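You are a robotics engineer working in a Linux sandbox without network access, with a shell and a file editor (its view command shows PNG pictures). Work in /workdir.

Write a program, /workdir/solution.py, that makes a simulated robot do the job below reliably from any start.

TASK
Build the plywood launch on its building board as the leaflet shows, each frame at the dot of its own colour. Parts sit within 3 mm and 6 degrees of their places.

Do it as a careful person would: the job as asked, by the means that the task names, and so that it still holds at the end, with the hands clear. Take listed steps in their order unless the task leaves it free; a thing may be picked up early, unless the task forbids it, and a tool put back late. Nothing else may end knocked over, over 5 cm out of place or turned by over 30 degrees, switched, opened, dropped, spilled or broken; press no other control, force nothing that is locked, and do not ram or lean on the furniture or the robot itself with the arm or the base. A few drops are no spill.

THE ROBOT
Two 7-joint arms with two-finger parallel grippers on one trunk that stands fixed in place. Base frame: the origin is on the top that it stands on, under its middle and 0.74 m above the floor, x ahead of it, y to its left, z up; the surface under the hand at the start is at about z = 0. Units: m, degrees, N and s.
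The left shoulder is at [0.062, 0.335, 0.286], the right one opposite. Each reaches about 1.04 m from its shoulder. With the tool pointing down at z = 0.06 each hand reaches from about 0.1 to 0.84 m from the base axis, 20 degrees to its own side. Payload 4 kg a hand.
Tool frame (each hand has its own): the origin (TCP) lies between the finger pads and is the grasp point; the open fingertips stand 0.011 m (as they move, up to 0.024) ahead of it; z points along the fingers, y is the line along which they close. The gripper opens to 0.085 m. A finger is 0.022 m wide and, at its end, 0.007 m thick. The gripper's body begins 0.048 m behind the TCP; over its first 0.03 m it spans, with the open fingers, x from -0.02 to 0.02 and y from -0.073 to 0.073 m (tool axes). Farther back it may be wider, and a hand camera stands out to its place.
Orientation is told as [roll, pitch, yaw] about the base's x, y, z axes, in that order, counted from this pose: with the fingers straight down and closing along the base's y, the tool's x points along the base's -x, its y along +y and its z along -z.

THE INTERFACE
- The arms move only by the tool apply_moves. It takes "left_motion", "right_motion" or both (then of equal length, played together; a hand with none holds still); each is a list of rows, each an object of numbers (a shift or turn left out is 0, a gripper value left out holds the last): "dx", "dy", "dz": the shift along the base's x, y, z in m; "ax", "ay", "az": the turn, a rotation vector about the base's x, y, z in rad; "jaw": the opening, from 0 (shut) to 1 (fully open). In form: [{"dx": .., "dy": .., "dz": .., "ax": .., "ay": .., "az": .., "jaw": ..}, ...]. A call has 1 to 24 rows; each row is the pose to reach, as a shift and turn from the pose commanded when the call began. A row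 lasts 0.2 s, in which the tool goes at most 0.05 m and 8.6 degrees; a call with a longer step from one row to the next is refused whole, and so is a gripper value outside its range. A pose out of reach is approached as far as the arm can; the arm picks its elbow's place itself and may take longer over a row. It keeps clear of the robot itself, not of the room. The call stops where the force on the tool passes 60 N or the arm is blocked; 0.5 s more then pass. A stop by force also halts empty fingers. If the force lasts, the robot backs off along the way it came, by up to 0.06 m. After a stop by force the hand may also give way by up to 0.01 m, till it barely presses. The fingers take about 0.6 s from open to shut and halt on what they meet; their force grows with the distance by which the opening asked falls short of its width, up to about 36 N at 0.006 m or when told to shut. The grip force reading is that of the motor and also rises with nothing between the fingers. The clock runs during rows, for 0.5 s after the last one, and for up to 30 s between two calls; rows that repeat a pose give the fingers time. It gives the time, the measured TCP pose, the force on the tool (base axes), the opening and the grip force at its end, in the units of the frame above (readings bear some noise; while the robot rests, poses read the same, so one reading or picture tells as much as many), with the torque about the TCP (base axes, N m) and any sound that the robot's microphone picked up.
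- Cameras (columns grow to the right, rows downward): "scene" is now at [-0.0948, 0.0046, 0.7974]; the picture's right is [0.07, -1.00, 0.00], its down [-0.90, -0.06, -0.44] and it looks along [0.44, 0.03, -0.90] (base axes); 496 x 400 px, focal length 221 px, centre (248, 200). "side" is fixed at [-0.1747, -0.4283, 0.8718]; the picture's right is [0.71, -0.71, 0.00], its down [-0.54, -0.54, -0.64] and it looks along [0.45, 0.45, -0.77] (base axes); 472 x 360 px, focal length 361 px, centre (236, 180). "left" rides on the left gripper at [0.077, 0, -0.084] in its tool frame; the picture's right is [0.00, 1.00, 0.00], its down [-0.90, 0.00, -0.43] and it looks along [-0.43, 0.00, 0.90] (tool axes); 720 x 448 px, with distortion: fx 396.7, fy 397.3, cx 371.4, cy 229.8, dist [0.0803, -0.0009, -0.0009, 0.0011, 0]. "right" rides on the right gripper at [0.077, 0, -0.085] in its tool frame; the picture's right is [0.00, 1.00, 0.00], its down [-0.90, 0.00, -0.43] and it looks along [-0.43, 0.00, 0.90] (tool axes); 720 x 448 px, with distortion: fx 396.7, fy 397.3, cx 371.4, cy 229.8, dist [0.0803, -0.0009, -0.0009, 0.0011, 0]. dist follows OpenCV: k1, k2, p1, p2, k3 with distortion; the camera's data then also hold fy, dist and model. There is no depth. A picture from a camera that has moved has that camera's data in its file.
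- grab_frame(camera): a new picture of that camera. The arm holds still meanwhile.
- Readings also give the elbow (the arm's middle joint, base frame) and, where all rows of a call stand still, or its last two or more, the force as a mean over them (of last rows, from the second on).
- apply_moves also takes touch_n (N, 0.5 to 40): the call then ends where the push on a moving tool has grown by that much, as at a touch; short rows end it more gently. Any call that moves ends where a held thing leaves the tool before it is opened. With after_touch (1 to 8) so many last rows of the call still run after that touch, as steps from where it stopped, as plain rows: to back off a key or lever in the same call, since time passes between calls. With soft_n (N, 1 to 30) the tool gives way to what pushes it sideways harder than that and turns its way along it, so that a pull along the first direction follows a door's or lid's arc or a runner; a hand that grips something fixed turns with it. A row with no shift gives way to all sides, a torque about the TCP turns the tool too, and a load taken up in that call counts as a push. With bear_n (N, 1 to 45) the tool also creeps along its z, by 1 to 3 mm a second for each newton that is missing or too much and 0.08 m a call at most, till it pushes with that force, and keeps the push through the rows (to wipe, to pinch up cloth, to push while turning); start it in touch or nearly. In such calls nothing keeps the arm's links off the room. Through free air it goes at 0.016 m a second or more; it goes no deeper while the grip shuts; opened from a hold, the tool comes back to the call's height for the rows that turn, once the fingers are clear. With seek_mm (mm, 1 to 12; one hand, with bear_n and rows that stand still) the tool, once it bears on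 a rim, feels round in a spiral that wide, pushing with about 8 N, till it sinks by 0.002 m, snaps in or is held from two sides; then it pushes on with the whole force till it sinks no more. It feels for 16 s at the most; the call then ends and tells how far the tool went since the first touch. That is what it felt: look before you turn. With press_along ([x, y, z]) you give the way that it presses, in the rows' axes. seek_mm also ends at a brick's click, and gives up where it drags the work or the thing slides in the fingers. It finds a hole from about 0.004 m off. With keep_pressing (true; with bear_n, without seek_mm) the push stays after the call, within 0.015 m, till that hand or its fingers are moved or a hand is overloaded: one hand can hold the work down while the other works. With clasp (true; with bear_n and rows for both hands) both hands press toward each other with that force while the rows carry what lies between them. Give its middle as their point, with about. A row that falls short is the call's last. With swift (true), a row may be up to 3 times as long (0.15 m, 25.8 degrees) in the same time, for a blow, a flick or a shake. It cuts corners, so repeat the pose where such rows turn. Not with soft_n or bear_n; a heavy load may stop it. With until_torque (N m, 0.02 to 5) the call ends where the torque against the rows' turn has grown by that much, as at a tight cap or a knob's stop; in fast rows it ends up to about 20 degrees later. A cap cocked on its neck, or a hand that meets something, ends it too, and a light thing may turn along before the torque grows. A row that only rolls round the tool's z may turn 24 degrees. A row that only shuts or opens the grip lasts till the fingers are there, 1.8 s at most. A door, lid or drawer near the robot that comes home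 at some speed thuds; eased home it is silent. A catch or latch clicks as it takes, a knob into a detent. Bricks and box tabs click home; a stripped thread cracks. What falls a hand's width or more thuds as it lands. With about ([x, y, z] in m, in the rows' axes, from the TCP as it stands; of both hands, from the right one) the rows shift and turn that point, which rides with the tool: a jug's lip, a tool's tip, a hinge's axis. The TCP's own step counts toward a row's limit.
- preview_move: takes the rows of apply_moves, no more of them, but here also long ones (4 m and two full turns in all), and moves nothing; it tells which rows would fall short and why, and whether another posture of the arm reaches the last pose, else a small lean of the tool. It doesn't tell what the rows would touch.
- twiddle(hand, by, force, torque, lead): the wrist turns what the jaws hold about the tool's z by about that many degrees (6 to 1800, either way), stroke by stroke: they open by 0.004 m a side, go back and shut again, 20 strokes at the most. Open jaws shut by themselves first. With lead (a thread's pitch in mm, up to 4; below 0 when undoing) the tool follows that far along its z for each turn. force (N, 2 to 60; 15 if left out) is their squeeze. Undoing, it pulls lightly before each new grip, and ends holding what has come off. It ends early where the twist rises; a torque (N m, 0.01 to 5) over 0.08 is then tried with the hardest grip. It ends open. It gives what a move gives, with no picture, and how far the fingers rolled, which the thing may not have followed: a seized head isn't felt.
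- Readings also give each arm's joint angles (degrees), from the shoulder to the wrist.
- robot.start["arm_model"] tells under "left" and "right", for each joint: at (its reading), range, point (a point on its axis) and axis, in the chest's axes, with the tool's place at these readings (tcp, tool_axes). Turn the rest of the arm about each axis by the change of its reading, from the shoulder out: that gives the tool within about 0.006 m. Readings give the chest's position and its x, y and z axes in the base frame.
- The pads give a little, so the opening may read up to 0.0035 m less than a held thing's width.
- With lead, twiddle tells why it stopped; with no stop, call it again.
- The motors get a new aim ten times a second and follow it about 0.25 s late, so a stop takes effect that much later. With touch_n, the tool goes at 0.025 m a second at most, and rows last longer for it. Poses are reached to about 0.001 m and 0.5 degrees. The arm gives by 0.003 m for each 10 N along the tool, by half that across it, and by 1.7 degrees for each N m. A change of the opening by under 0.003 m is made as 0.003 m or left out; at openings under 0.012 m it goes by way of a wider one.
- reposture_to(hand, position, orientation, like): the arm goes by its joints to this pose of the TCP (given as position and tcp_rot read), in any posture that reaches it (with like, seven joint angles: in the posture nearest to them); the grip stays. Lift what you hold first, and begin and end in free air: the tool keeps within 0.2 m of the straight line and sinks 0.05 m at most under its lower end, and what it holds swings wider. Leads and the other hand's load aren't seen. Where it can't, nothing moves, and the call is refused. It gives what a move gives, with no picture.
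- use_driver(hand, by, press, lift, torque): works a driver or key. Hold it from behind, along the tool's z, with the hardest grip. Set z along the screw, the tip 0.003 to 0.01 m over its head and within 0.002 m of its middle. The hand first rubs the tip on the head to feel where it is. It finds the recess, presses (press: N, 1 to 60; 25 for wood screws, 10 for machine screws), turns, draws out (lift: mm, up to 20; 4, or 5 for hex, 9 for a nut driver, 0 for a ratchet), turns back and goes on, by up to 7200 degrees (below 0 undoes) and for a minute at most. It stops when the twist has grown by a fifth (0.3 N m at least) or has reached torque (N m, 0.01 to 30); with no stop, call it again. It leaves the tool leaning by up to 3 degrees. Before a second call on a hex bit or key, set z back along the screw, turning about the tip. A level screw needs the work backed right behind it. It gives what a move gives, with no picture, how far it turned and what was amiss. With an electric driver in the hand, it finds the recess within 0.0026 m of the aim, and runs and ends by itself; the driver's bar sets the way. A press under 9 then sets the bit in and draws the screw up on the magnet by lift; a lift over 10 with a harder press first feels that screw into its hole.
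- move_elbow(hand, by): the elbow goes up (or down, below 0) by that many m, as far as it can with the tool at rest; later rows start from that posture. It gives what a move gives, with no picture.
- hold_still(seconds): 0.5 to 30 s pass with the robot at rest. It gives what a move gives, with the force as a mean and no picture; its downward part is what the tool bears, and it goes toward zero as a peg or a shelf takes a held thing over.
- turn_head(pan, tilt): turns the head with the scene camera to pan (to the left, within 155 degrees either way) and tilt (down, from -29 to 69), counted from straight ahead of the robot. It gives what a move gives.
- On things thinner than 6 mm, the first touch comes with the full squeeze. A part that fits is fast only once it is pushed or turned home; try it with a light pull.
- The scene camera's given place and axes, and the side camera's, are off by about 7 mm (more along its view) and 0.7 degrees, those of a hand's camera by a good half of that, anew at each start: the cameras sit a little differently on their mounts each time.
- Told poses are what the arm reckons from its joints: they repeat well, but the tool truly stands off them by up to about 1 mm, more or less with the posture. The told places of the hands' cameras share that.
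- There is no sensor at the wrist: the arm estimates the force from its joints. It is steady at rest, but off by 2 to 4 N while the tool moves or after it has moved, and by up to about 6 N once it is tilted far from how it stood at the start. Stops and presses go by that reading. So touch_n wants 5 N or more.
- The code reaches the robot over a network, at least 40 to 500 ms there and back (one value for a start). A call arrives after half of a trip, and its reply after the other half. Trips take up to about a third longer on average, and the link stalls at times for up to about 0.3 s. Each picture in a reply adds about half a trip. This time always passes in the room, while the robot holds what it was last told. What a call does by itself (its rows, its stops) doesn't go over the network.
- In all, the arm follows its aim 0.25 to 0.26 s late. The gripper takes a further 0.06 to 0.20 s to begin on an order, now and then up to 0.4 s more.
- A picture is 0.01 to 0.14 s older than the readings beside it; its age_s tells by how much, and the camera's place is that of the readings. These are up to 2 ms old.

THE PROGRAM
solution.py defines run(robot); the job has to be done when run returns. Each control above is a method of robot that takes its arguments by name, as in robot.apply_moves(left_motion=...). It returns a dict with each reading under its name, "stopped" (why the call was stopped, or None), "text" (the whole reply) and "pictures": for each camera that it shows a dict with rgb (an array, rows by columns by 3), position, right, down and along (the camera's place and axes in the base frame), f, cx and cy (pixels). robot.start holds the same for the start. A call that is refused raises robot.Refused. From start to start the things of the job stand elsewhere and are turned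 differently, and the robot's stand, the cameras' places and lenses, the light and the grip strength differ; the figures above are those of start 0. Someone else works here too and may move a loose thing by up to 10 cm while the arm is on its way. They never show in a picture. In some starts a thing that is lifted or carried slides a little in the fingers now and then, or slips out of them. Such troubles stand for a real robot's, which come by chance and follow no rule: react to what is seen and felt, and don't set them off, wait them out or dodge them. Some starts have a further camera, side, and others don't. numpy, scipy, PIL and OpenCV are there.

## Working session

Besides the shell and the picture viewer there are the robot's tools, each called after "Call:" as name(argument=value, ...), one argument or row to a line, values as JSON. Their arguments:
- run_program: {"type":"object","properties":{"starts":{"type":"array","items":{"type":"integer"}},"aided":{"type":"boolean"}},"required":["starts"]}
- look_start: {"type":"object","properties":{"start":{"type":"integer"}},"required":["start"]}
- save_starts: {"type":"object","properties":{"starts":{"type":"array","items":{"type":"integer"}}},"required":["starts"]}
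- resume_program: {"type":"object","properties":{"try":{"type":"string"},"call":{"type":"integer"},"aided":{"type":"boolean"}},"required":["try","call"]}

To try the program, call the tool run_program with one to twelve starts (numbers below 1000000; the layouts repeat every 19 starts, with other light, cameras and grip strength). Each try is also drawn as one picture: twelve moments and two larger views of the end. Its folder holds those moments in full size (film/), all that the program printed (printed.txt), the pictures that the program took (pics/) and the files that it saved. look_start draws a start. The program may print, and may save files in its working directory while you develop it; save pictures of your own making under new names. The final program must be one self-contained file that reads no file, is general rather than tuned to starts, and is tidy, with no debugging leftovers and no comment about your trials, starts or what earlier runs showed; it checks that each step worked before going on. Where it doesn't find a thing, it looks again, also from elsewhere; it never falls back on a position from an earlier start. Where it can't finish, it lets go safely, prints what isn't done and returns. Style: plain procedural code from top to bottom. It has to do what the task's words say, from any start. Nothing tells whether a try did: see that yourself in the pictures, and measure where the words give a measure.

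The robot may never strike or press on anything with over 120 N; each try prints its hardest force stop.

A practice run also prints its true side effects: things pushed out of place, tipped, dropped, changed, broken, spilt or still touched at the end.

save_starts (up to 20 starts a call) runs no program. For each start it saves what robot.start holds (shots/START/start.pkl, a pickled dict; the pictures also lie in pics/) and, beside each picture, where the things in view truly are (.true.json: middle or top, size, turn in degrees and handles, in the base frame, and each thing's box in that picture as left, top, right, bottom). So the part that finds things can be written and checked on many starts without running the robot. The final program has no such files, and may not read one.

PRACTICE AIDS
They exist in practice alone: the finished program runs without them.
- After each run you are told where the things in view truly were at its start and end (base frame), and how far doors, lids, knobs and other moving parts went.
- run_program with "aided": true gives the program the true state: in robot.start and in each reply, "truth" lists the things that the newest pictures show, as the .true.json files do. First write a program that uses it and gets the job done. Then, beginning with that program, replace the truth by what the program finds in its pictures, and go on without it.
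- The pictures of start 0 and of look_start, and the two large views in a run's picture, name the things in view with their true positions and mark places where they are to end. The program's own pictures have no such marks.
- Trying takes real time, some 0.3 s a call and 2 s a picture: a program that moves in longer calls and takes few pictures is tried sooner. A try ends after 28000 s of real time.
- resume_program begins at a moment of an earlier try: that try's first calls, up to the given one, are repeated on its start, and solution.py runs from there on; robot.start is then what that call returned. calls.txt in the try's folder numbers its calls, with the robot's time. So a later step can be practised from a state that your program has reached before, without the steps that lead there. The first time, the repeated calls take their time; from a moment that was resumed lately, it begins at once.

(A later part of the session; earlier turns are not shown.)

```bash
cd /workdir && cat p9_place.py && cat dev.py
```

```text
# ---------------------------------------------------------------- fitting a part

def built():
    """The board and the parts that are in their places, as (shape, pose)."""
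    return [(SHAPES["board"], cell["board"])] + [(SHAPES[thing["kind"]], thing["pose"]) for thing in cell["things"] if thing["home"]]


def watch(hand):
    """Brings the other hand to where its camera sees, from the side, the hovering part and its place below."""
    model, watcher, tool = SHAPES[cell["held"][hand]["kind"]], other(hand), shift(z=-HOVER) @ tool_pose(hand)
    T = tool @ cell["held"][hand]["in hand"]
    point = carry(T, model["points"].mean(0)) + 0.008 * UP
    screens, points = built() + [(hand_shape(opening(hand), 15), tool)], cloud(obstacles() + [(model, T), (model, held_pose(hand))])
    rivals = [joints(hand), reach(hand, [joints(hand)], tool)[0][0]]
    set_opening(watcher, FULL_OPENING)
    load, heights, options, ranked = load_of(watcher), skyline(), [], []
    for yaw in range(0, 360, 15):
        for distance, lean in ((0.23, -30), (0.27, -25), (0.32, -20)):
            goal = looking_at(point, distance, yaw, lean)
            eye = carry(goal @ CAMERA_MOUNT, (0, 0, 0))
            seen = 1 - hidden(eye, carry(T, model["points"][::5]), screens).mean()
            options.append((15 * distance + 2 * abs(unit(eye - point) @ tool[:3, 0]) - 2 * np.log(seen + 0.02), goal))
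    for cost, goal in sorted(options, key=lambda option: option[0]):
        if (len(ranked) < 3 or cost + 0.4 < min(option[0] for option in ranked)) and to_robot(carry(goal, load), watcher, rivals).min() > 0.03:
            angles, strain = best_posture(watcher, [goal], load, rivals, 0.03)
            if angles is not None and hand_room(goal, FULL_OPENING, points) > 0.025:
                ranked.append((cost + strain + 3 * (not way_is_clear(watcher, joints(watcher), angles, load, heights)), goal, angles))
    for cost, goal, angles in sorted(ranked, key=lambda option: option[0]):
        try:
            note("watch", brief(inv(cell["board"]) @ goal @ TOOL_DOWN), "%.1f" % cost)  # DEV
            return travel(watcher, goal, angles)
        except Blocked:
            continue
    raise Trouble("the other hand has no place to watch from")


def boat_views(thing, T):
    """A picture by each hand, with the cameras' poses set right by what they show of the board and the boat."""
    views, boat, about = both_views(), merged(built()), pose(T[:3, 3])
    for view in views:
        x = fit([(view, boat, lambda x: about @ nudge(x) @ inv(about))], [0.0015] * 3 + [0.004] * 3,
                [0.003, 0.003, 0.0015, 0, 0, 0], [(SHAPES[thing["kind"]], T)])[0]
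        view["pose"] = about @ inv(nudge(x)) @ inv(about) @ view["pose"]
        note("  view", view["camera"], np.round(x * 1e3, 1))  # DEV
    for host in cell["things"]:
        if host["kind"] == FITS[thing["kind"]][3]:
            host["pose"] = refit(host, views, [(SHAPES[thing["kind"]], T)], np.zeros(6))[0]
    return views


def refit(thing, views, screens, ranges):
    """The pose of a part that stands on the boat, fitted anew, and the share of its edges that the views show."""
    def place(x):
        return thing["pose"] @ nudge(x)

    spreads = [0.001, 0.001, 0.001, 0.01, 0.01, max(0.02, ranges[5]) if FITS[thing["kind"]][0] else 1e-6]
    x, share, _ = fit([(view, SHAPES[thing["kind"]], place) for view in views], spreads, ranges if any(ranges) else None, obstacles(thing) + screens)
    return place(x), share


def measure(hand, leeway):
    """Sets right how the part lies in the hand, from new pictures; tells whether they show it there."""
    return fit_in_hand(hand, boat_views(cell["held"][hand], held_pose(hand)), leeway)


def aim(hand, seat):
    """The tool's pose that puts the held part at the seat."""
    thing, T = cell["held"][hand], held_pose(hand)
    if FITS[thing["kind"]][0] == 0:
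        seat = seat @ turn("z", heading(inv(seat) @ T))
    return seat @ inv(thing["in hand"])


def twist(thing):
    """Degrees by which a part is turned from its place."""
    period = FITS[thing["kind"]][0]
    return (heading(inv(seat_of(thing)) @ thing["pose"]) + period / 2) % period - period / 2 if period else 0


def sits_home(thing):
    """Whether a part's pose is that of its place. A frame may be more askew, as it is set square before its deck goes on."""
    off = inv(seat_of(thing)) @ thing["pose"]
    return length(off[:3, 3]) < 0.0026 and tilt(off) < 5 and abs(twist(thing)) < (12 if thing["kind"].endswith("frame") else 5)


def frames_under(thing):
    """The frames that a part, if it is a deck, is to cover."""
    return [frame for frame in cell["things"] if thing["kind"].endswith("deck") and frame["kind"].endswith("frame")
            and frame["home"] and difference(frame["seat"], thing["seat"])[0] < 0.1]


def askew(frame):
    return abs(twist(frame)) > 3 and frame["failed"].count("askew") < 2


def check_frames(hand):
    """Measures how the frames stand that the held part is to cover; it is Trouble if one is askew."""
    thing = cell["held"][hand]
    views = boat_views(thing, held_pose(hand)) if frames_under(thing) else []
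    for frame in frames_under(thing):
        T, share = refit(frame, views, [(SHAPES[thing["kind"]], held_pose(hand))], [0, 0, 0, 0, 0, 0.16])
        if share > 0.35:
            frame["pose"] = T
        note("  twist", frame["kind"], round(twist(frame), 1), round(share, 2))  # DEV
    if any(askew(frame) for frame in frames_under(thing)):
        raise Trouble(f"a frame under the {thing['kind']} stands askew")


def set_square(frame):
    """Turns a frame square in its slot."""
    frame["failed"].append("askew")
    choice = plan_grip(frame, True)
    if choice:
        hand, grip, width, wide = choice
        hover_at(hand, frame["pose"] @ grip, wide)
        try:
            take(hand, frame["kind"], grip, width, wide, lambda part: frame["pose"])
            frame["pose"] = frame["pose"] @ turn("z", -twist(frame))
            move(hand, frame["pose"] @ grip)
        finally:
            set_opening(hand, wide)
            move(hand, shift(z=HOVER) @ tool_pose(hand), 0.008)


def insert(hand):
    """Fits the held part in its place, lets go, and checks that it sits there."""
    thing = cell["held"][hand]
    kind, (_, clear, entry, _) = thing["kind"], FITS[thing["kind"]]
    _, seat, wide, angles = plan_seat(hand, thing, thing["in hand"], thing["width"])
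    if seat is None:
        raise Trouble(f"the {kind} needs another grip")
    turned = inv(seat_of(thing)) @ seat
    travel(hand, shift(z=HOVER) @ seat @ inv(thing["in hand"]), angles)
    watch(hand)
    check_frames(hand)
    for _ in range(4):
        if not measure(hand, 0.005) and not measure(hand, 0.015):
            raise Trouble(f"the {kind} wasn't seen in the hand")
        move_freely(hand, shift(z=(clear + 10) * MM) @ aim(hand, seat_of(thing) @ turned), 0.02)
        for _ in range(3):
            move_exactly(hand, shift(z=(entry + 3) * MM) @ aim(hand, seat_of(thing) @ turned))
            measure(hand, 0.002)
            miss = six_of(inv(aim(hand, seat_of(thing) @ turned) @ thing["in hand"]) @ held_pose(hand))
            note(" miss", np.round(miss * 1e3, 1))  # DEV
            if length(miss[:2]) < 0.001 and length(miss[3:]) < 0.015:
                break
        move_exactly(hand, shift(z=(entry + 2) * MM) @ aim(hand, seat_of(thing) @ turned))
        goal = aim(hand, seat_of(thing) @ turned)
        move(hand, shift(z=-0.003) @ goal, 0.002, touch_n=10)
        note(" in", cell["reading"]["stopped"], brief(inv(goal @ thing["in hand"]) @ held_pose(hand)), cell["reading"][hand + "_wrist_force"])  # DEV
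        measure(hand, 0.002)
        gap = (inv(seat_of(thing)) @ held_pose(hand))[2, 3]
        note(" gap %.1f" % (gap * 1e3))  # DEV
        if gap < np.clip(0.3 * entry, 2, 4) * MM:
            break
        move_freely(hand, shift(z=HOVER - gap) @ tool_pose(hand), 0.01)
    else:
        thing["jammed"] = True
        raise Trouble(f"the {kind} didn't go home")
    note_pose(thing, held_pose(hand), leeway(kind))
    let_go(hand, wide)
    views = boat_views(thing, thing["pose"])
    thing["pose"], share = refit(thing, views, [], [0.002] * 3 + [0] * 3)
    note(" done", kind, brief(inv(cell["board"] @ thing["seat"]) @ thing["pose"]), round(share, 2), true_error(kind, thing["pose"]))  # DEV
    for view in views:  # DEV
        keep(view, built() + [(SHAPES[kind], thing["pose"])], "done " + kind)  # DEV
    thing["home"] = share > 0.5 and sits_home(thing)
    if not thing["home"]:
        lose_track(thing, thing["pose"], True)
        raise Trouble(f"the {kind} doesn't seem to sit in its place")
    park(other(hand))


# ---------------------------------------------------------------- the job

TRIES = 12


def build(thing):
    """One try at the next part."""
    thing["tries"] += 1
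    for hand in list(cell["held"]):
        put_aside(hand)
    if thing.pop("jammed", False):
        check_neighbours(thing, views_of(seat_of(thing)[:3, 3], 0.3, (-5, 10, -20, 25), 4))
    for loose in cell["things"]:
        if loose["pose"] is None and (loose is thing or loose["last"] is not None):
            look_for(loose)
            loose["home"] = sits_home(loose)
    if thing is not next_part():
        return
    for loose in cell["things"]:
        if loose is not thing and not loose["home"] and loose["pose"] is not None and over_board(loose):
            put_aside(pick(loose, to_seat=False))
    for frame in filter(askew, frames_under(thing)):
        set_square(frame)
    if thing["kind"] == "wheelhouse" and thing["bow"] < 3:
        note_bow(thing, views_of(carry(thing["pose"], middle_of(SHAPES["wheelhouse"])), 0.25, (-15, 0, 15), 2))
    hand = pick(thing)
    maybe_drop(hand)  # DEV
    if plan_seat(hand, thing, thing["in hand"], thing["width"])[1] is None and hand_over(hand):
        hand = other(hand)
    insert(hand)


def clear_hands():
    """Puts down what is still held, if need be right where it is, and takes the hands away."""
    for hand in list(cell["held"]):
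        if not attempt(1, put_aside, hand) and hand in cell["held"]:
            move(hand, shift(z=-0.4) @ tool_pose(hand), 0.005, touch_n=5)
            let_go(hand, opening(hand) + 0.01)
    for hand in HANDS:
        park(hand)


def run(robot):
    cell.update(robot=robot, start=robot.start, reading=robot.start, mount={}, mat={}, held={}, parked={}, fixtures=[], leaflets=[],
                things=[{"kind": kind, "seat": shift(x * MM, y * MM, z * MM), "pose": None, "last": None, "home": False,
                         "fallen": False, "tries": 0, "failed": []} for kind, x, y, z in BUILD])
    if attempt(2, survey):
        while next_part() and next_part()["tries"] < TRIES:
            checkpoint(next_part())  # DEV
            attempt(1, build, next_part())
            skip(next_part())  # DEV
        attempt(3, clear_hands)
    missing = [thing["kind"] for thing in cell["things"] if not thing["home"]]
    print("Not fitted: " + ", ".join(missing) if missing else "The launch is built.")
import json,glob,os
from core import *
from mont import mont
MOUNT=pose((0.077,0,-0.0845),np.array([[0,1,0],[-0.90183,0,-0.43209],[-0.43209,0,0.90183]]).T)
def load(f,err=None):
    c=json.load(open(f[:-4]+'.json')); rgb=cv2.imread(f)[...,::-1].copy()
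    R=np.array([c['right'],c['down'],c['along']]).T; u,s,v=np.linalg.svd(R); R=u@v
    V=dict(rgb=rgb,told=pose(c['position'],R),K=np.array([[c['f'],0,c['cx']],[0,c.get('fy',c['f']),c['cy']],[0,0,1.]]),dist=np.array(c.get('dist',[0]*5),float),name=f,screens=[])
    V['pose']=V['told']@(nudge(np.array(err)) if err is not None else np.eye(4)); V['tool']=V['told']@inv(MOUNT)
    return V
def ortho(V,T,xr,yr,res=0.25,grid=10,label=True):
    """picture of plane z=0 of pose T; x to the right, y up; mm"""
    xs=np.arange(xr[0],xr[1],res)+res/2; ys=np.arange(yr[1],yr[0],-res)-res/2
    X,Y=np.meshgrid(xs,ys); P=carry(T,np.stack([X,Y,0*X],-1)*MM); px=project(V,P)
    im=cv2.remap(V['rgb'],px.astype(np.float32),None,cv2.INTER_CUBIC)[...,::-1].copy()
    if grid:
        ov=im.copy()
        for x in np.arange(np.ceil(xr[0]/grid)*grid,xr[1],grid):
            u=int(round((x-xr[0])/res)); cv2.line(ov,(u,0),(u,im.shape[0]),(255,255,0),1)
        for y in np.arange(np.ceil(yr[0]/grid)*grid,yr[1],grid):
            v=int(round((yr[1]-y)/res)); cv2.line(ov,(0,v),(im.shape[1],v),(255,255,0),1)
        im=cv2.addWeighted(im,.7,ov,.3,0)
        st=grid*max(1,int(np.ceil(36*res/grid)))
        for x in np.arange(np.ceil(xr[0]/st)*st,xr[1],st): cv2.putText(im,'%g'%x,(int((x-xr[0])/res)+1,12),0,.38,(0,255,255),1)
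        for y in np.arange(np.ceil(yr[0]/st)*st,yr[1],st): cv2.putText(im,'%g'%y,(1,int((yr[1]-y)/res)-2),0,.38,(0,255,255),1)
    return im
E4R=np.array([-0.0030068,-0.001136,0.00665,0.0059288,0.0014829,-0.0000937])  # start 0 right camera
def R4(n): return load(f'runs/004_start0/pics/{n:03d}_right.png',E4R)
def vstack(ims):
    w=max(i.shape[1] for i in ims); return np.vstack([np.pad(i,((0,4),(0,w-i.shape[1]),(0,0))) for i in ims])
def hstack(ims):
    h=max(i.shape[0] for i in ims); return np.hstack([np.pad(i,((0,h-i.shape[0]),(0,4),(0,0))) for i in ims])
def bright(im,g=0.6): return (255*(im/255.)**g).astype(np.uint8)
B0=shift(0.2395,0.2058,-0.0003)@turn('z',-89.93)
def overlay(V,things,scale=2,crop=None,screens=(),g=0.75,pad=14):
    im=cv2.resize(bright(V['rgb'][...,::-1],g),None,fx=scale,fy=scale,interpolation=cv2.INTER_CUBIC); allp=[]
    for m,T in things:
        seen,px,ac=edges_in_view(V,m,T,[t for t in list(things)+list(screens) if t[1] is not T]); allp.append(px)
        for p in (px+.5)*scale-.5: cv2.circle(im,(int(round(p[0]*16)),int(round(p[1]*16))),int(10),(255,0,255),-1,cv2.LINE_AA,4)
    if crop=='auto':
        a=np.concatenate(allp); crop=(*np.maximum(a.min(0)-pad,0),*(a.max(0)+pad)) if len(a) else None
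    if crop: im=im[int(crop[1]*scale):int(crop[3]*scale),int(crop[0]*scale):int(crop[2]*scale)]
    return im
def fit_dims(builder,par,obs,groups=None,gs=(.002,.002,.0005,.002,.002,.02),vs=(.0002,)*3+(.0005,)*3,ps=1.0,reaches=(3,3,2,2,1.3,1,1,.8),show=True):
    """builder(**par)->shape; obs=[(view,T,group)]; returns par, poses"""
    names=list(par); p0=np.array([par[k] for k in names],float); G=1+max(o[2] for o in obs); n=len(names)
    x=np.zeros(n+6*G+6*len(obs)); sp=np.r_[[ps]*n,np.tile(gs,G),np.tile(vs,len(obs))]
    offs=np.arange(-7,7.01,.25)
    def P(i,x): return obs[i][1]@nudge(x[n+6*obs[i][2]:][:6])@nudge(x[n+6*G+6*i:][:6])
    for reach in reaches:
        pp=p0+x[:n]+1.234e-4; M=builder(**dict(zip(names,pp))); Md=[builder(**dict(zip(names,pp+1e-5*e))) for e in np.eye(n)]
        J=[];F=[];W=[]
        for i,(V,T,g) in enumerate(obs):
            seen,px,ac=edges_in_view(V,M,P(i,x),[])
            if not len(seen): continue
            st=cv2.GaussianBlur(edge_strength(V,px,ac,offs),(7,1),1.3)
            peak=(st[:,1:-1]>=st[:,:-2])&(st[:,1:-1]>st[:,2:]); b=1+np.argmax(peak*np.sqrt(st[:,1:-1])*np.exp(-.5*(offs[1:-1]/reach)**2),1)
            a_,b_,c_=[st[np.arange(len(b)),b+k] for k in(-1,0,1)]
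            F.append(offs[b]+.25*np.clip((a_-c_)/np.minimum(2*(a_-2*b_+c_),-1e-6),-.5,.5)); W.append(peak.any(1)*b_**2/(b_**2+16))
            j=np.zeros((len(seen),len(x)))
            for k in range(n):
                if len(Md[k]['points'])==len(M['points']): j[:,k]=((project(V,carry(P(i,x),Md[k]['points'][seen]))-px)*ac).sum(1)/1e-5
            for k in list(range(n+6*g,n+6*g+6))+list(range(n+6*G+6*i,n+6*G+6*i+6)):
                d=np.zeros(len(x)); d[k]=1e-6; j[:,k]=((project(V,carry(P(i,x+d),M['points'][seen]))-px)*ac).sum(1)/1e-6
            J.append(j)
        J=np.concatenate(J);F=np.concatenate(F);W=np.concatenate(W); s=np.zeros(len(x))
        for _ in range(8):
            w=W/(1+((F-J@s)/(.6*reach))**2); H=J.T@(J*w[:,None])+np.diag(sp**-2.); s=np.linalg.solve(H,J.T@(w*F)-x/sp**2)
        x=x+s
    sd=np.sqrt(np.diag(np.linalg.inv(H)))
    out=dict(zip(names,p0+x[:n]))
    if show:
        print(' '.join('%s=%.2f(%.2f)'%(k,out[k],sd[i]) for i,k in enumerate(names)),'| inl %.2f'%np.mean((abs(F-J@s)<1)&(W>.3)))
        print(' groups',[np.round(x[n+6*g:][:6]*1e3,1).tolist() for g in range(G)])
    return out,[P(i,x) for i in range(len(obs))]
E4L=np.array([-0.00067, 0.00087, -0.0066, -0.00041, -0.00243, 0.00033])
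def L4(n): return load(f'runs/004_start0/pics/{n:03d}_left.png',E4L)
import pickle
class Fake:
    class Refused(Exception): pass
    def __init__(s,n):
        s.start=pickle.load(open(f'shots/{n}/start.pkl','rb')); s.r=dict(s.start); s.log=[]
    def reposture_to(s,hand,position,orientation,like):
        s.log.append((hand,'repost',np.round(position,3).tolist(),np.round(orientation).tolist(),np.round(like).tolist()))
        s.r=dict(s.r); s.r[hand+'_position']=position; s.r[hand+'_tcp_rot']=orientation; s.r[hand+'_joint angles']=like; return s.r
    def apply_moves(s,**k):
        hand=[h for h in HANDS if h+'_motion' in k][0]; row=k[hand+'_motion'][-1]; T=tool_pose(hand); s.r=dict(s.r)
        g=lambda a:[row.get(c,0) for c in a]
        T=pose(T[:3,3]+g(('dx','dy','dz')),Rotation.from_rotvec(g(('ax','ay','az'))).as_matrix()@T[:3,:3])
        s.r[hand+'_joint angles']=reach(hand,[joints(hand)],T)[0][0].tolist(); s.r[hand+'_position']=T[:3,3].tolist()
        s.r[hand+'_tcp_rot']=Rotation.from_matrix(T[:3,:3]@TOOL_DOWN[:3,:3]).as_euler('xyz',degrees=True).tolist()
        if 'jaw' in row: s.r[hand+'_opening']=row['jaw']*.085
        s.log.append((hand,'move',np.round(T[:3,3],3).tolist())); return s.r
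def truth(n):
    return json.load(open(f'shots/{n%19}/pics/000_scene.true.json'))['things']
def true_board(n):
    k=truth(n)[0]['centre']; return shift(k[0]-.205,k[1]+.138,0)@turn('z',-90)
def fake(n):
    F=Fake(n); cell.update(mat={},robot=F,start=F.start,reading=F.r,board=true_board(n),mount={},held={},things=[],fixtures=[],parked={},leaflets=[true_board(n)@shift(.082,.287),true_board(n)@shift(.826,.277)]); return F
DATA={1:'007',3:'007',8:'007',24:'008',29:'008',31:'008',32:'008',33:'008',36:'008',37:'008'}
KIND={'plywood keel':'keel','ballast saddle':'saddle','deck stringer':'stringer','wheelhouse roof':'roof','ship funnel':'funnel'}
def true_things(n):
    out=[]
    for t in truth(n):
        k=KIND.get(t['name'],t['name'].replace(' dot','')); out.append((k,shift(t['centre'][0],t['centre'][1],t['foot_top_z'][0])@turn('z',t['yaw'])))
    return out
LEAF={1:(58.3,284.3,.2),3:(67.7,269.4,3.1),24:(66.6,279.5,.3),8:(75,279.4,0),29:(12.3,286.8,-.2),31:(104.3,282.4,-1.1),32:(75.3,278.4,-.1),33:(81.5,279.2,-.5),36:(67.6,249.7,.4),37:(74.2,278.7,.3)}
def data(n):
    f=f'cache/{n}.pkl'; F=fake(n%19)
    if not os.path.exists(f):
        os.makedirs('cache',exist_ok=True)
        B,log=pickle.load(open(f'runs/{DATA[n]}_start{n}/log.pkl','rb')); cell['board']=B; log=log[:10]
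        for h,ids in (('left',[1,0,2] if n<19 else [2,0,1]),('right',[6,5,7] if n<19 else [7,5,6])):
            cell['board']=calibrate(h,[log[i] for i in ids])
        cell['leaflets']=[cell['board']@shift(LEAF[n][0]*MM,LEAF[n][1]*MM)@turn('z',LEAF[n][2]),cell['board']@shift(.826,.277)]
        for V in log:
            V['pose']=V['told']@cell['mount'][V['camera']]; V.pop('slopes',None); cell['reading']=V['reading']; V['screens']=[(hand_shape(V['opening']),V['tool'])]; V['blocked']=blocked_pixels(V)
        pickle.dump((cell['board'],cell['mount'],log),open(f,'wb'))
    cell['board'],cell['mount'],log=pickle.load(open(f,'rb'))
    return log

def rundir(r): return glob.glob('runs/%03d*'%r if isinstance(r,int) else 'runs/%s*'%r)[0]
def kept(r):
    d=rundir(r); n,K=pickle.load(open(d+'/kept.pkl','rb')); fs=sorted(glob.glob(d+'/pics/*.png'),key=lambda f:int(os.path.basename(f).split('_')[0]))[-n:]
    for k in K:
        V=k['view']; k['file']=fs[k['n']-1]; V['screens']=[(hand_shape(w,10 if h==V['camera'] else 15),T) for h,(w,T) in k['hands'].items()]
    return K
def kview(k):
    V=k['view']
    if 'rgb' not in V: V['rgb']=cv2.imread(k['file'])[...,::-1].copy()
    return V
def kshow(k,scale=2,pad=25,plain=False,last=1,size=None):
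    V=kview(k); th=[(SHAPES[a],T) for a,T in k['things']]
    px=np.concatenate([project(V,carry(T,m['points'])) for m,T in th[-last:]]); h,w=V['rgb'].shape[:2]
    crop=(max(px[:,0].min()-pad,0),max(px[:,1].min()-pad,0),min(px[:,0].max()+pad,w),min(px[:,1].max()+pad,h))
    if size: scale=size/max(crop[2]-crop[0],crop[3]-crop[1])
    im=overlay(V,[] if plain else th,scale,crop).copy(); cv2.putText(im,'%d %s'%(k['call'],k['name']),(2,12),0,.42,(0,255,255),1); return im
def grid(ims,cols,f='view/a.png'): cv2.imwrite(f,vstack([hstack(ims[i:i+cols]) for i in range(0,len(ims),cols)]))
def obs_of(K,names,most=8):
    ks=[k for k in K if k['name'] in names]; groups={}
    for k in ks: groups.setdefault((os.path.dirname(k['file']),k['call']),[]).append(k)
    gs=list(groups.values()); gs=[gs[i] for i in np.unique(np.linspace(0,len(gs)-1,most).astype(int))]; obs=[]
    for g,kk in enumerate(gs):
        for k in kk:
            V=kview(k); V['screens']=V['screens'][:2]+[(SHAPES[a],T) for a,T in k['things'][:-1]]; obs.append((V,k['things'][-1][1],g))
    return obs
def put_state(s):
    for t in s['things']: t.setdefault('tries',1)
    cell.update(s); cell['fixtures']=[(SHAPES[a],T) for a,T in s['fixtures']]; cell['reading']=s['now']
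def st(r,call):
    put_state(pickle.load(open(rundir(r)+'/st_%s.pkl'%call,'rb'))[1])
def picfiles(d):
    n=pickle.load(open(d+'/kept.pkl','rb'))[0]; return sorted(glob.glob(d+'/pics/*.png'),key=lambda f:int(os.path.basename(f).split('_')[0]))[-n:]
def lost(f):
    k,s,views,tr,middle,reach_,T=pickle.load(open(f,'rb')); put_state(s); fs=picfiles(os.path.dirname(f)); DEV['truth']=tr
    for V in views:
        V['screens']=[(hand_shape(V['opening']),V['tool'])]; V['rgb']=cv2.imread(fs[V['n']-1])[...,::-1].copy(); V['blocked']=np.unpackbits(V['blocked']).reshape(V['rgb'].shape[:2])
    return cell['things'][k],views,middle,reach_,T
def pshow(V,kind,T,size=250,pad=25,others=()):
    m=SHAPES[kind]; px=project(V,carry(T,m['points'])); h,w=V['rgb'].shape[:2]; c=(px.min(0)+px.max(0))/2; r=min(np.ptp(px,axis=0).max()/2+pad,220)
    c=np.clip(c,r,[w-r,h-r]); return overlay(V,[(m,T)],size/2/r,(c[0]-r,c[1]-r,c[0]+r,c[1]+r),screens=others)
```

```bash
cd /workdir && cat p0_dev.py && cat mk.py && cat mkfinal.py && cat p7_survey.py
```

```text
# ---------------------------------------------------------------- development aids
import pickle as _pickle, time as _time, os as _os, base64 as _b64
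import warnings as _w; _w.simplefilter("ignore", UserWarning)
np.set_printoptions(suppress=True, linewidth=200)
DEV = {"calls": 0, "kept": [], "truth": None, "until": None, "state": None, "lines": [], "t0": _time.time()}
_KIND = {'plywood keel': 'keel', 'ballast saddle': 'saddle', 'deck stringer': 'stringer', 'wheelhouse roof': 'roof', 'ship funnel': 'funnel', 'deck bollard': 'bollard', 'wooden mast': 'mast'}


class Counted:
    def __init__(self, robot):
        self.robot, self.Refused = robot, robot.Refused

    def __getattr__(self, name):
        def call(**k):
            DEV["calls"] += 1
            r = getattr(self.robot, name)(**k)
            DEV["pics"] = DEV.get("pics", 0) + (name == "grab_frame")
            if r.get("truth"):
                DEV["truth"] = r["truth"]
            return r
        return call


def note(*a):
    DEV["lines"].append("%4d %4.0f " % (DEV["calls"], cell["reading"]["t"]) + " ".join(x[:18] if str(x).startswith("stopped in") else str(x) for x in a))
    open("notes.txt", "a").write(DEV["lines"][-1] + "\n")
    if a and a[0] in ("TROUBLE", "grip", "meet"):
        _pickle.dump((DEV["calls"], state()), open("st_%d.pkl" % DEV["calls"], "wb"))


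def brief(T):
    return "[%.1f %.1f %.1f | %.1f %.1f %.1f]" % (*T[:3, 3] * 1e3, *Rotation.from_matrix(T[:3, :3]).as_euler("xyz", degrees=True))


def true_error(kind, T):
    t = DEV["truth"]
    if isinstance(t, dict):
        t = t.get("things", [x for v in t.values() if isinstance(v, list) for x in v])
    c = [x for x in t or [] if isinstance(x, dict) and _KIND.get(x["name"], x["name"].replace(" dot", "")) == kind]
    if not c:
        return ""
    DEV.setdefault("sizes", {})[kind] = c[0]["size"]
    x = min(c, key=lambda x: np.linalg.norm(np.array(x["centre"]) - T[:3, 3]))
    return "true-est [%.1f %.1f %.1f | %.1f]" % (*(np.array([*x["centre"][:2], x["foot_top_z"][0]]) - T[:3, 3]) * 1e3, (x["yaw"] - heading(T) + 90) % 180 - 90)


def keep(view, things, name):
    names = {id(m): k for k, m in SHAPES.items()}
    DEV["kept"].append({"name": name, "call": DEV["calls"], "view": {k: view[k] for k in ("camera", "told", "pose", "K", "dist", "tool", "opening")},
                        "n": view["n"], "things": [(names[id(m)], T) for m, T in things],
                        "hands": {h: (opening(h), tool_pose(h)) for h in HANDS}})


class Enough(Exception):
    pass


def state():
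    names = {id(m): k for k, m in SHAPES.items()}
    s = {k: v for k, v in cell.items() if k not in ("robot", "reading")}
    s["start"] = {k: v for k, v in cell["start"].items() if k not in ("pictures", "truth")}
    s["fixtures"] = [(names[id(m)], T) for m, T in cell["fixtures"]]
    s["things"] = [{**t, "views": []} for t in cell["things"]]
    s["held"] = {h: s["things"][[u is t for u in cell["things"]].index(True)] for h, t in cell["held"].items()}
    s["now"] = {k: v for k, v in cell["reading"].items() if k not in ("pictures", "truth")}
    return s


def checkpoint(thing):
    k = [t is thing for t in cell["things"]].index(True)
    if not thing["tries"]:
        _pickle.dump((DEV["calls"], state()), open("state_%d.pkl" % k, "wb"))
        note("=== part", k, thing["kind"], "call", DEV["calls"], "real %.0f" % (_time.time() - DEV["t0"]))
    if thing["kind"] == "aft deck" and not thing["tries"] and dice().uniform() < DEV.get("twist", 0):
        attempt(1, twist_frame, cell["things"][dice().integers(1, 7)])
    if DEV["until"] is not None and k >= DEV["until"]:
        raise Enough("enough")


def dice():
    return DEV.setdefault("random", np.random.default_rng(int(abs(cell["start"]["pictures"]["scene"]["position"][0]) * 1e6) + DEV.get("seed", 0)))


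def twist_frame(frame):
    T = frame["pose"]
    note("FORCED twist", frame["kind"])
    hand, grip, width, wide = plan_grip(frame, True)
    hover_at(hand, T @ grip, wide)
    take(hand, frame["kind"], grip, width, wide, lambda part: T)
    move(hand, T @ turn("z", dice().choice([-7, 7])) @ grip)
    set_opening(hand, wide)
    move(hand, shift(z=HOVER) @ tool_pose(hand), 0.008)


def resumed():
    if not isinstance(cell["robot"], Counted):
        cell["robot"] = Counted(cell["robot"])
    if DEV["state"] is None:
        return False
    DEV["calls"], s = _pickle.loads(_b64.b64decode(DEV["state"]))
    cell.update(s)
    cell["fixtures"] = [(SHAPES[k], T) for k, T in s["fixtures"]]
    for thing, (kind, x, y, z) in zip(cell["things"], BUILD):
        thing["seat"] = shift(x * MM, y * MM, z * MM)
    return True


def dump_views(thing, views, middle, reach, T=None):
    DEV["dumps"] = DEV.get("dumps", 0) + 1
    k = [t is thing for t in cell["things"]].index(True)
    out = [{a: b for a, b in v.items() if a not in ("slopes", "tints", "screens")} for v in views]
    out = [{a: b for a, b in v.items() if a not in ("rgb", "blocked")} | {"blocked": np.packbits(v["blocked"])} for v in out]
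    _pickle.dump((k, state(), out, DEV["truth"], middle, reach, T), open("lost_%d.pkl" % DEV["dumps"], "wb"))
    note("dump", DEV["dumps"])


def skip(thing):
    if not thing or thing["tries"] < TRIES or not DEV.get("drop") or thing["kind"] in ("keel", "aft deck", "fore deck", "wheelhouse", "roof"):
        return
    note("SKIP", thing["kind"])
    if thing["pose"] is None or not over_board(thing):
        thing.update(last=None, skipped=True)


def next_part():
    return next((thing for thing in cell["things"] if not thing["home"] and not thing.get("skipped")), None)


def force_slide(thing):
    if DEV.get("slide") and thing["fallen"] and not thing.get("slid"):
        thing["slid"] = True
        if DEV.setdefault("random", np.random.default_rng(0)).uniform() < DEV["slide"]:
            note("FORCED push")
            return True


def maybe_drop(hand):
    thing = cell["held"][hand]
    random = dice()
    if thing.get("dropped", 0) >= DEV.get("again", 1) or not any(k in thing["kind"] for k in DEV.get("kinds", [""])):
        return
    thing["dropped"] = thing.get("dropped", 0) + 1
    if random.uniform() > DEV.get("drop", 0):
        return
    seat = plan_seat(hand, thing, thing["in hand"], thing["width"])[1]
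    if seat is None:
        return
    a, b, f = tool_pose(hand), shift(z=HOVER) @ seat @ inv(thing["in hand"]), np.clip(random.uniform(-0.2, 1.1), 0, 1)
    goal = pose(a[:3, 3] + f * (b - a)[:3, 3], (a if f < 0.5 else b)[:3, :3]) @ nudge(np.r_[0, 0, 0, random.normal(0, [0.12, 0.12, 0.4])])
    if random.uniform() < DEV.get("onto", 0):
        loose = [t for t in cell["things"] if not t["home"] and t["pose"] is not None and t is not thing]
        for k in random.permutation(len(loose)):
            g = pose(np.r_[loose[k]["pose"][:2, 3] + random.uniform(-0.03, 0.03, 2), 0.15], goal[:3, :3])
            if length((g - a)[:2, 3]) < 0.3 and best_posture(hand, [g], load_of(hand))[0] is not None:
                goal, f = shift(z=-0.1) @ g, 2
                break
    if f > 0:
        riders = carry(goal, load_of(hand))
        goal = shift(z=max((skyline()(riders) - riders[:, 2]).max() + 0.022, 0)) @ goal
        try:
            travel(hand, goal)
        except Blocked:
            pass
    note("DROP", thing["kind"], "%.2f" % f, brief(inv(cell["board"]) @ held_pose(hand)))
    set_opening(hand, min(thing["width"] + 0.012, FULL_OPENING))


def finish():
    note(DEV.get("sizes"))
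    _pickle.dump((DEV.get("pics", 0), DEV["kept"]), open("kept.pkl", "wb"))
    _pickle.dump((DEV["calls"], state()), open("state_end.pkl", "wb"))
    print("t", cell["reading"]["t"], "calls", DEV["calls"], "real %.0f" % (_time.time() - DEV["t0"]))


plain_run, plain_survey = run, survey


def survey():
    if not resumed():
        plain_survey()
    if "experiment" in globals():
        experiment()
        raise Enough


def run(robot):
    global TRIES
    TRIES = DEV.get("tries", TRIES)
    try:
        plain_run(robot)
    except Enough:
        pass
    finally:
        finish()
"""mk.py [until=K] [from=RUN:K]  -> solution.py (dev build); prints the call to resume from"""
import sys,os,base64,pickle,glob
os.system('sh build_dev.sh'); s=open('core.py').read()
o=dict(a.split('=') for a in sys.argv[1:])
if 'until' in o: s+='\nDEV["until"]=%s\n'%o['until']
if 'kinds' in o: s+='\nDEV["kinds"]=%r\n'%o['kinds'].split(',')
for k in ('drop','seed','tries','slide','again','twist','onto'):
    if k in o: s+='\nDEV[%r]=%s\n'%(k,o[k])
if 'from' in o:
    r,k=o['from'].split(':'); d=glob.glob('runs/%s*'%r)[0]; b=open(f'{d}/state_{k}.pkl','rb').read()
    s+='\nDEV["state"]=%r\n'%base64.b64encode(b).decode(); print(d,'call',pickle.loads(b)[0])
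if 'exp' in o: s+='\n'+open(o['exp']).read()
open('solution.py','w').write(s)
"""mkfinal.py -> solution.py without the development aids"""
import re,os
s=''.join(open(f).read() for f in 'p1_camera.py p2_shapes.py p2b_parts.py p3_fit.py p4_arm.py p5_see.py p6_find.py p6b_fallen.py p7_survey.py p8_pick.py p9_place.py'.split())
s=''.join(l for l in s.splitlines(True) if not l.rstrip().endswith('# DEV'))
assert 'DEV' not in s and not re.search(r'\bnote\(|\bkeep\(|\bbrief\(',s)
compile(s,'solution.py','exec'); open('solution.py','w').write(s); print(len(s.splitlines()),'lines')


# ---------------------------------------------------------------- looking over the bench

# Points of the bench in the boat's frame (mm), with the camera's distance, the hand's yaw and its lean.
# The first three of each hand show the board.
TOUR = {
    "left": [(110, 0, 0.28, 110, 5), (90, 150, 0.40, 180, 20), (110, -20, 0.36, -100, 10),
             (-220, -40, 0.42, 180, 10), (-230, 230, 0.42, 180, 25)],
    "right": [(150, 0, 0.28, -110, 5), (160, -50, 0.40, 190, 10), (190, 90, 0.38, 100, 15),
              (440, -20, 0.42, 180, 10), (430, 270, 0.42, 180, 25)],
}
BENCH = ((0.08, 0.08, 0), (0.42, 0.52))


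def find_board():
    """The rough poses of the board and the leaflets, from the head's camera."""
    view = as_view("scene", cell["start"]["pictures"]["scene"])
    looks = [(*spot_board(view), view)]
    for pan, down in ((0, 64), (25, 60), (-25, 60), (0, 50), (50, 60), (-50, 60)):
        if looks[-1][0] < 1.47:
            send("turn_head", pan=pan, tilt=down)
            view = take_picture("scene")
            looks.append((*spot_board(view), view))
    merit, board, view = max(looks, key=lambda look: look[0])
    if merit < 1.3:
        raise Trouble("the building board wasn't found")
    cell["board"] = board
    cell["leaflets"] = [fit_leaflet(board @ shift(0.05, 0.265), [view], [0.1, 0.06, 0.15]), board @ shift(0.826, 0.277)]


def fit_leaflet(T, views, ranges):
    def place(x):
        return T @ nudge(np.r_[x[:2], 0, 0, 0, x[2]])

    return place(fit([(view, SHAPES["leaflet"], place) for view in views], [0.06, 0.05, 0.1], ranges)[0])


def tour(hand, turned=0):
    """The hand's pictures of its half of the bench, each with the readings that go with it."""
    park(other(hand))
    set_opening(hand, FULL_OPENING)
    views = []
    for x, y, distance, yaw, lean in TOUR[hand]:
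        for change in (turned, turned + 20, turned - 20):
            goal = looking_at(carry(cell["board"], (x * MM, y * MM, 0)), distance, yaw + change, lean)
            angles = best_posture(hand, [goal], load_of(hand))[0]
            if angles is not None:
                travel(hand, goal, angles)
                views.append(take_picture(hand))
                break
    return views


def rests_of(kind):
    return [shift(z=0.004 if kind in ("keel", "stringer", "mast") or kind.endswith("frame") else 0)]


def known_things(without=None):
    return [(SHAPES[thing["kind"]], thing["pose"]) for thing in cell["things"] if thing["pose"] is not None and thing is not without]


def survey():
    """Measures the cameras' mounts, the board, the racks and where the parts lie."""
    find_board()
    rough = cell["board"]
    views = {hand: tour(hand) for hand in HANDS}
    park("right")
    boards = {hand: calibrate(hand, [views[hand][k] for k in (2, 0, 1)]) for hand in HANDS}
    board = cell["board"] = boards["left"] @ nudge(six_of(inv(boards["left"]) @ boards["right"]) / 2)
    views = views["left"] + views["right"]
    for view in views:
        view["pose"] = board @ inv(boards[view["camera"]]) @ view["told"] @ cell["mount"][view["camera"]]
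    cell["leaflets"] = [fit_leaflet(board @ inv(rough) @ T, views, [0.03, 0.025, 0.06]) for T in cell["leaflets"]]
    cell["fixtures"] = [(SHAPES["board"], board), (SHAPES["next kit"], board)]
    racks = {}
    for kind, middle in (("keel rack", (0.135, 0.16, 0)), ("frame rack", (-0.15, 0.06, 0))):
        T, sure = find(kind, views, [np.eye(4)], [], carry(board, middle), (0.22, 0.25))
        if sure > 0.2:
            cell["fixtures"].append((SHAPES[kind], T))
            racks[kind.split()[0]] = T[:3, 3]
    for thing in sorted(cell["things"], key=lambda thing: list(LOOKS).index(thing["kind"])):
        rack = racks.get(thing["kind"].split()[-1])
        if rack is None or not spot(thing, views, rack, (0.18, 0.18)):
            spot(thing, views, carry(board, BENCH[0]), BENCH[1])


def spot(thing, views, middle, reach):
    """Looks for a part in pictures and notes its pose; tells whether it is there."""
    others = known_things(thing)
    slots = [rack @ shift(x, y, 0.004) for model, rack in cell["fixtures"] if model is SHAPES["frame rack"] and thing["kind"].endswith("frame")
             for x in (-0.0525, 0, 0.0525) for y in (-0.065, 0.065)]
    slots = [slot for slot in slots if all(difference(slot, T)[0] > 0.01 for _, T in others)]
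    T, sure = find(thing["kind"], views, rests_of(thing["kind"]), others, middle, reach, slots)
    note("spot", thing["kind"], round(sure, 2), None if T is None else brief(inv(cell["board"]) @ T))  # DEV
    if sure < 0.17:
        return False
    note_pose(thing, T, leeway(thing["kind"]))
    if thing["kind"] == "wheelhouse":
        thing["bow"] = 0
        note_bow(thing, views)
    if thing["kind"] == "mast":
        stand = SHAPES["mast stand"]
        cell["fixtures"] = [fixture for fixture in cell["fixtures"] if fixture[0] is not stand] + [(stand, pose(T[:3, 3] * [1, 1, 0]))]
    return True


def note_pose(thing, T, ranges, views=()):
    """Notes where a loose part lies, how far it may be off that, and the pictures that its height rests on."""
    thing.update(pose=T, leeway=ranges, views=list(views), last=None)


def spot_fallen(thing, views, middle, reach):
    """Looks for a part that may lie in any way, then again from close by, and notes its pose; tells whether it is there."""
    kind, model, others = thing["kind"], SHAPES[thing["kind"]], obstacles(thing) + [(SHAPES["tape"], cell["board"])]
    radius = length(model["points"] - middle_of(model)).max()
    guesses = [thing["last"], seat_of(thing), find(kind, views, rests_of(kind), known_things(thing), middle, reach)[0]]
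    T, share, borne = find_fallen(kind, views, others, middle, reach, [T for T in guesses if T is not None])
    note("fallen", kind, round(share, 2), brief(inv(cell["board"]) @ T), "borne %.2f" % borne)  # DEV
    dump_views(thing, views, middle, reach)  # DEV
    if share < 0.45 or borne < 0.05:
        return False
    middle = carry(T, middle_of(model))
    views = views_of(middle, 0.19 + radius, (-5, 10, -20, 25), 4)
    T, share, borne = find_fallen(kind, views, others, middle, (radius + 0.01,) * 2, [T])
    note("closer", kind, laid_flat(kind, T)[1] < 0.0022, round(share, 2), brief(inv(cell["board"]) @ T), "borne %.2f" % borne, true_error(kind, T))  # DEV
    dump_views(thing, views, middle, (radius + 0.01,) * 2, T)  # DEV
    if share < 0.55 or borne < 0.25:
        return False
    if FITS[kind][0] == 0:
        T = T @ turn("z", np.degrees(np.arctan2(T[2, 1], T[2, 0])))
    flat, off = laid_flat(kind, T)
    if off < 0.0022:
        note_pose(thing, flat, np.array([0.004, 0.004, 0, 0, 0, min(0.004 / radius, 0.1)]))
    else:
        note_pose(thing, T, np.array([0.003] * 3 + [min(0.002 / radius, 0.1)] * 3), views)
    if kind == "wheelhouse":
        thing["bow"] = 0
        note_bow(thing, views)
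    if thing is next_part():
        check_neighbours(thing, views)
    return True


def check_neighbours(thing, views):
    """Loses track of the other parts that the views no longer show where they were."""
    for near in [near for near in reversed(cell["things"]) if near is not thing and near["pose"] is not None]:
        model, T = SHAPES[near["kind"]], near["pose"]
        whole, seen = [sum(len(edges_in_view(view, model, T, screens)[0]) for view in views) for screens in ([], obstacles(near))]
        if seen > max(150, 0.55 * whole):
            share = fit([(view, model, lambda x: T @ nudge(x)) for view in views], [0.0015] * 3 + [0.01, 0.01, 0.03],
                        [0.002, 0.002, 0, 0, 0, 0], obstacles(near))[1]
            if share < (0.25 if near["home"] else 0.45):
                note("NEIGHBOUR", near["kind"], near["home"], round(share, 2))  # DEV
                lose_track(near, T, True)
                if near is next_part():
                    return


def note_bow(thing, views):
    """Adds what the views show of the way that the wheelhouse faces."""
    thing["bow"] += bow_first(thing["pose"], views, obstacles(thing))
    if thing["bow"] < 0:
        thing["pose"], thing["bow"] = thing["pose"] @ turn("z", 180), -thing["bow"]


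def views_of(point, distance, leans, count):
    """Pictures of a point from several sides, by the hand that is best placed for it; somewhat shuffled from try to try."""
    options, points, random = [], cloud(obstacles()), np.random.default_rng(next_part()["tries"])
    for hand in HANDS:
        for yaw in range(0, 360, 30):
            for rank, lean in enumerate(leans):
                goal = looking_at(point, distance, yaw, lean)
                angles, cost = best_posture(hand, [goal], load_with(FULL_OPENING), alone(hand))
                sight = np.linspace(carry(goal @ CAMERA_MOUNT, (0, 0, 0)), point, 30)[:-3]
                if angles is not None and hand_room(goal, FULL_OPENING, points) > 0.025 and to_furniture(sight).min() > 0.005:
                    options.append((cost + rank + random.uniform(0, 1), hand, yaw, goal))
                    break
    chosen, views = [], []
    for _, hand, yaw, goal in sorted(options, key=lambda option: option[0]):
        if len(chosen) < count and all(abs((yaw - seen + 180) % 360 - 180) > 80 for _, seen, _ in chosen):
            chosen.append((hand, yaw, goal))
    for hand, _, goal in sorted(chosen, key=lambda choice: choice[:2]):
        park(other(hand))
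        if attempt(1, travel, hand, goal):
            set_opening(hand, FULL_OPENING)
            views.append(take_picture(hand))
            views[-1]["screens"] += [(SHAPES["leaflet stand"], T) for T in cell["leaflets"]]
    if not views:
        raise Trouble("no hand can look at the place")
    return views


def look_for(thing):
    """Finds a part anew: first about where it was last seen, then all over the bench, from two sets of places."""
    def found(views, middle, reach):
        return (not thing["fallen"] and spot(thing, views, middle, reach)) or spot_fallen(thing, views, middle, reach)

    model = SHAPES[thing["kind"]]
    if thing["last"] is not None:
        last, radius = carry(thing["last"], middle_of(model)), length(model["points"]).max()
        if found(views_of(last * [1, 1, 0], 0.33 + radius / 2, (10, 25, -5), 4), last, (0.13 + radius,) * 2):
            return
    for turned in (0, 35):
        if found(tour("left", turned) + tour("right", -turned), carry(cell["board"], BENCH[0]), BENCH[1]):
            return
    thing["last"] = None
    raise Trouble(f"the {thing['kind']} wasn't found")
```

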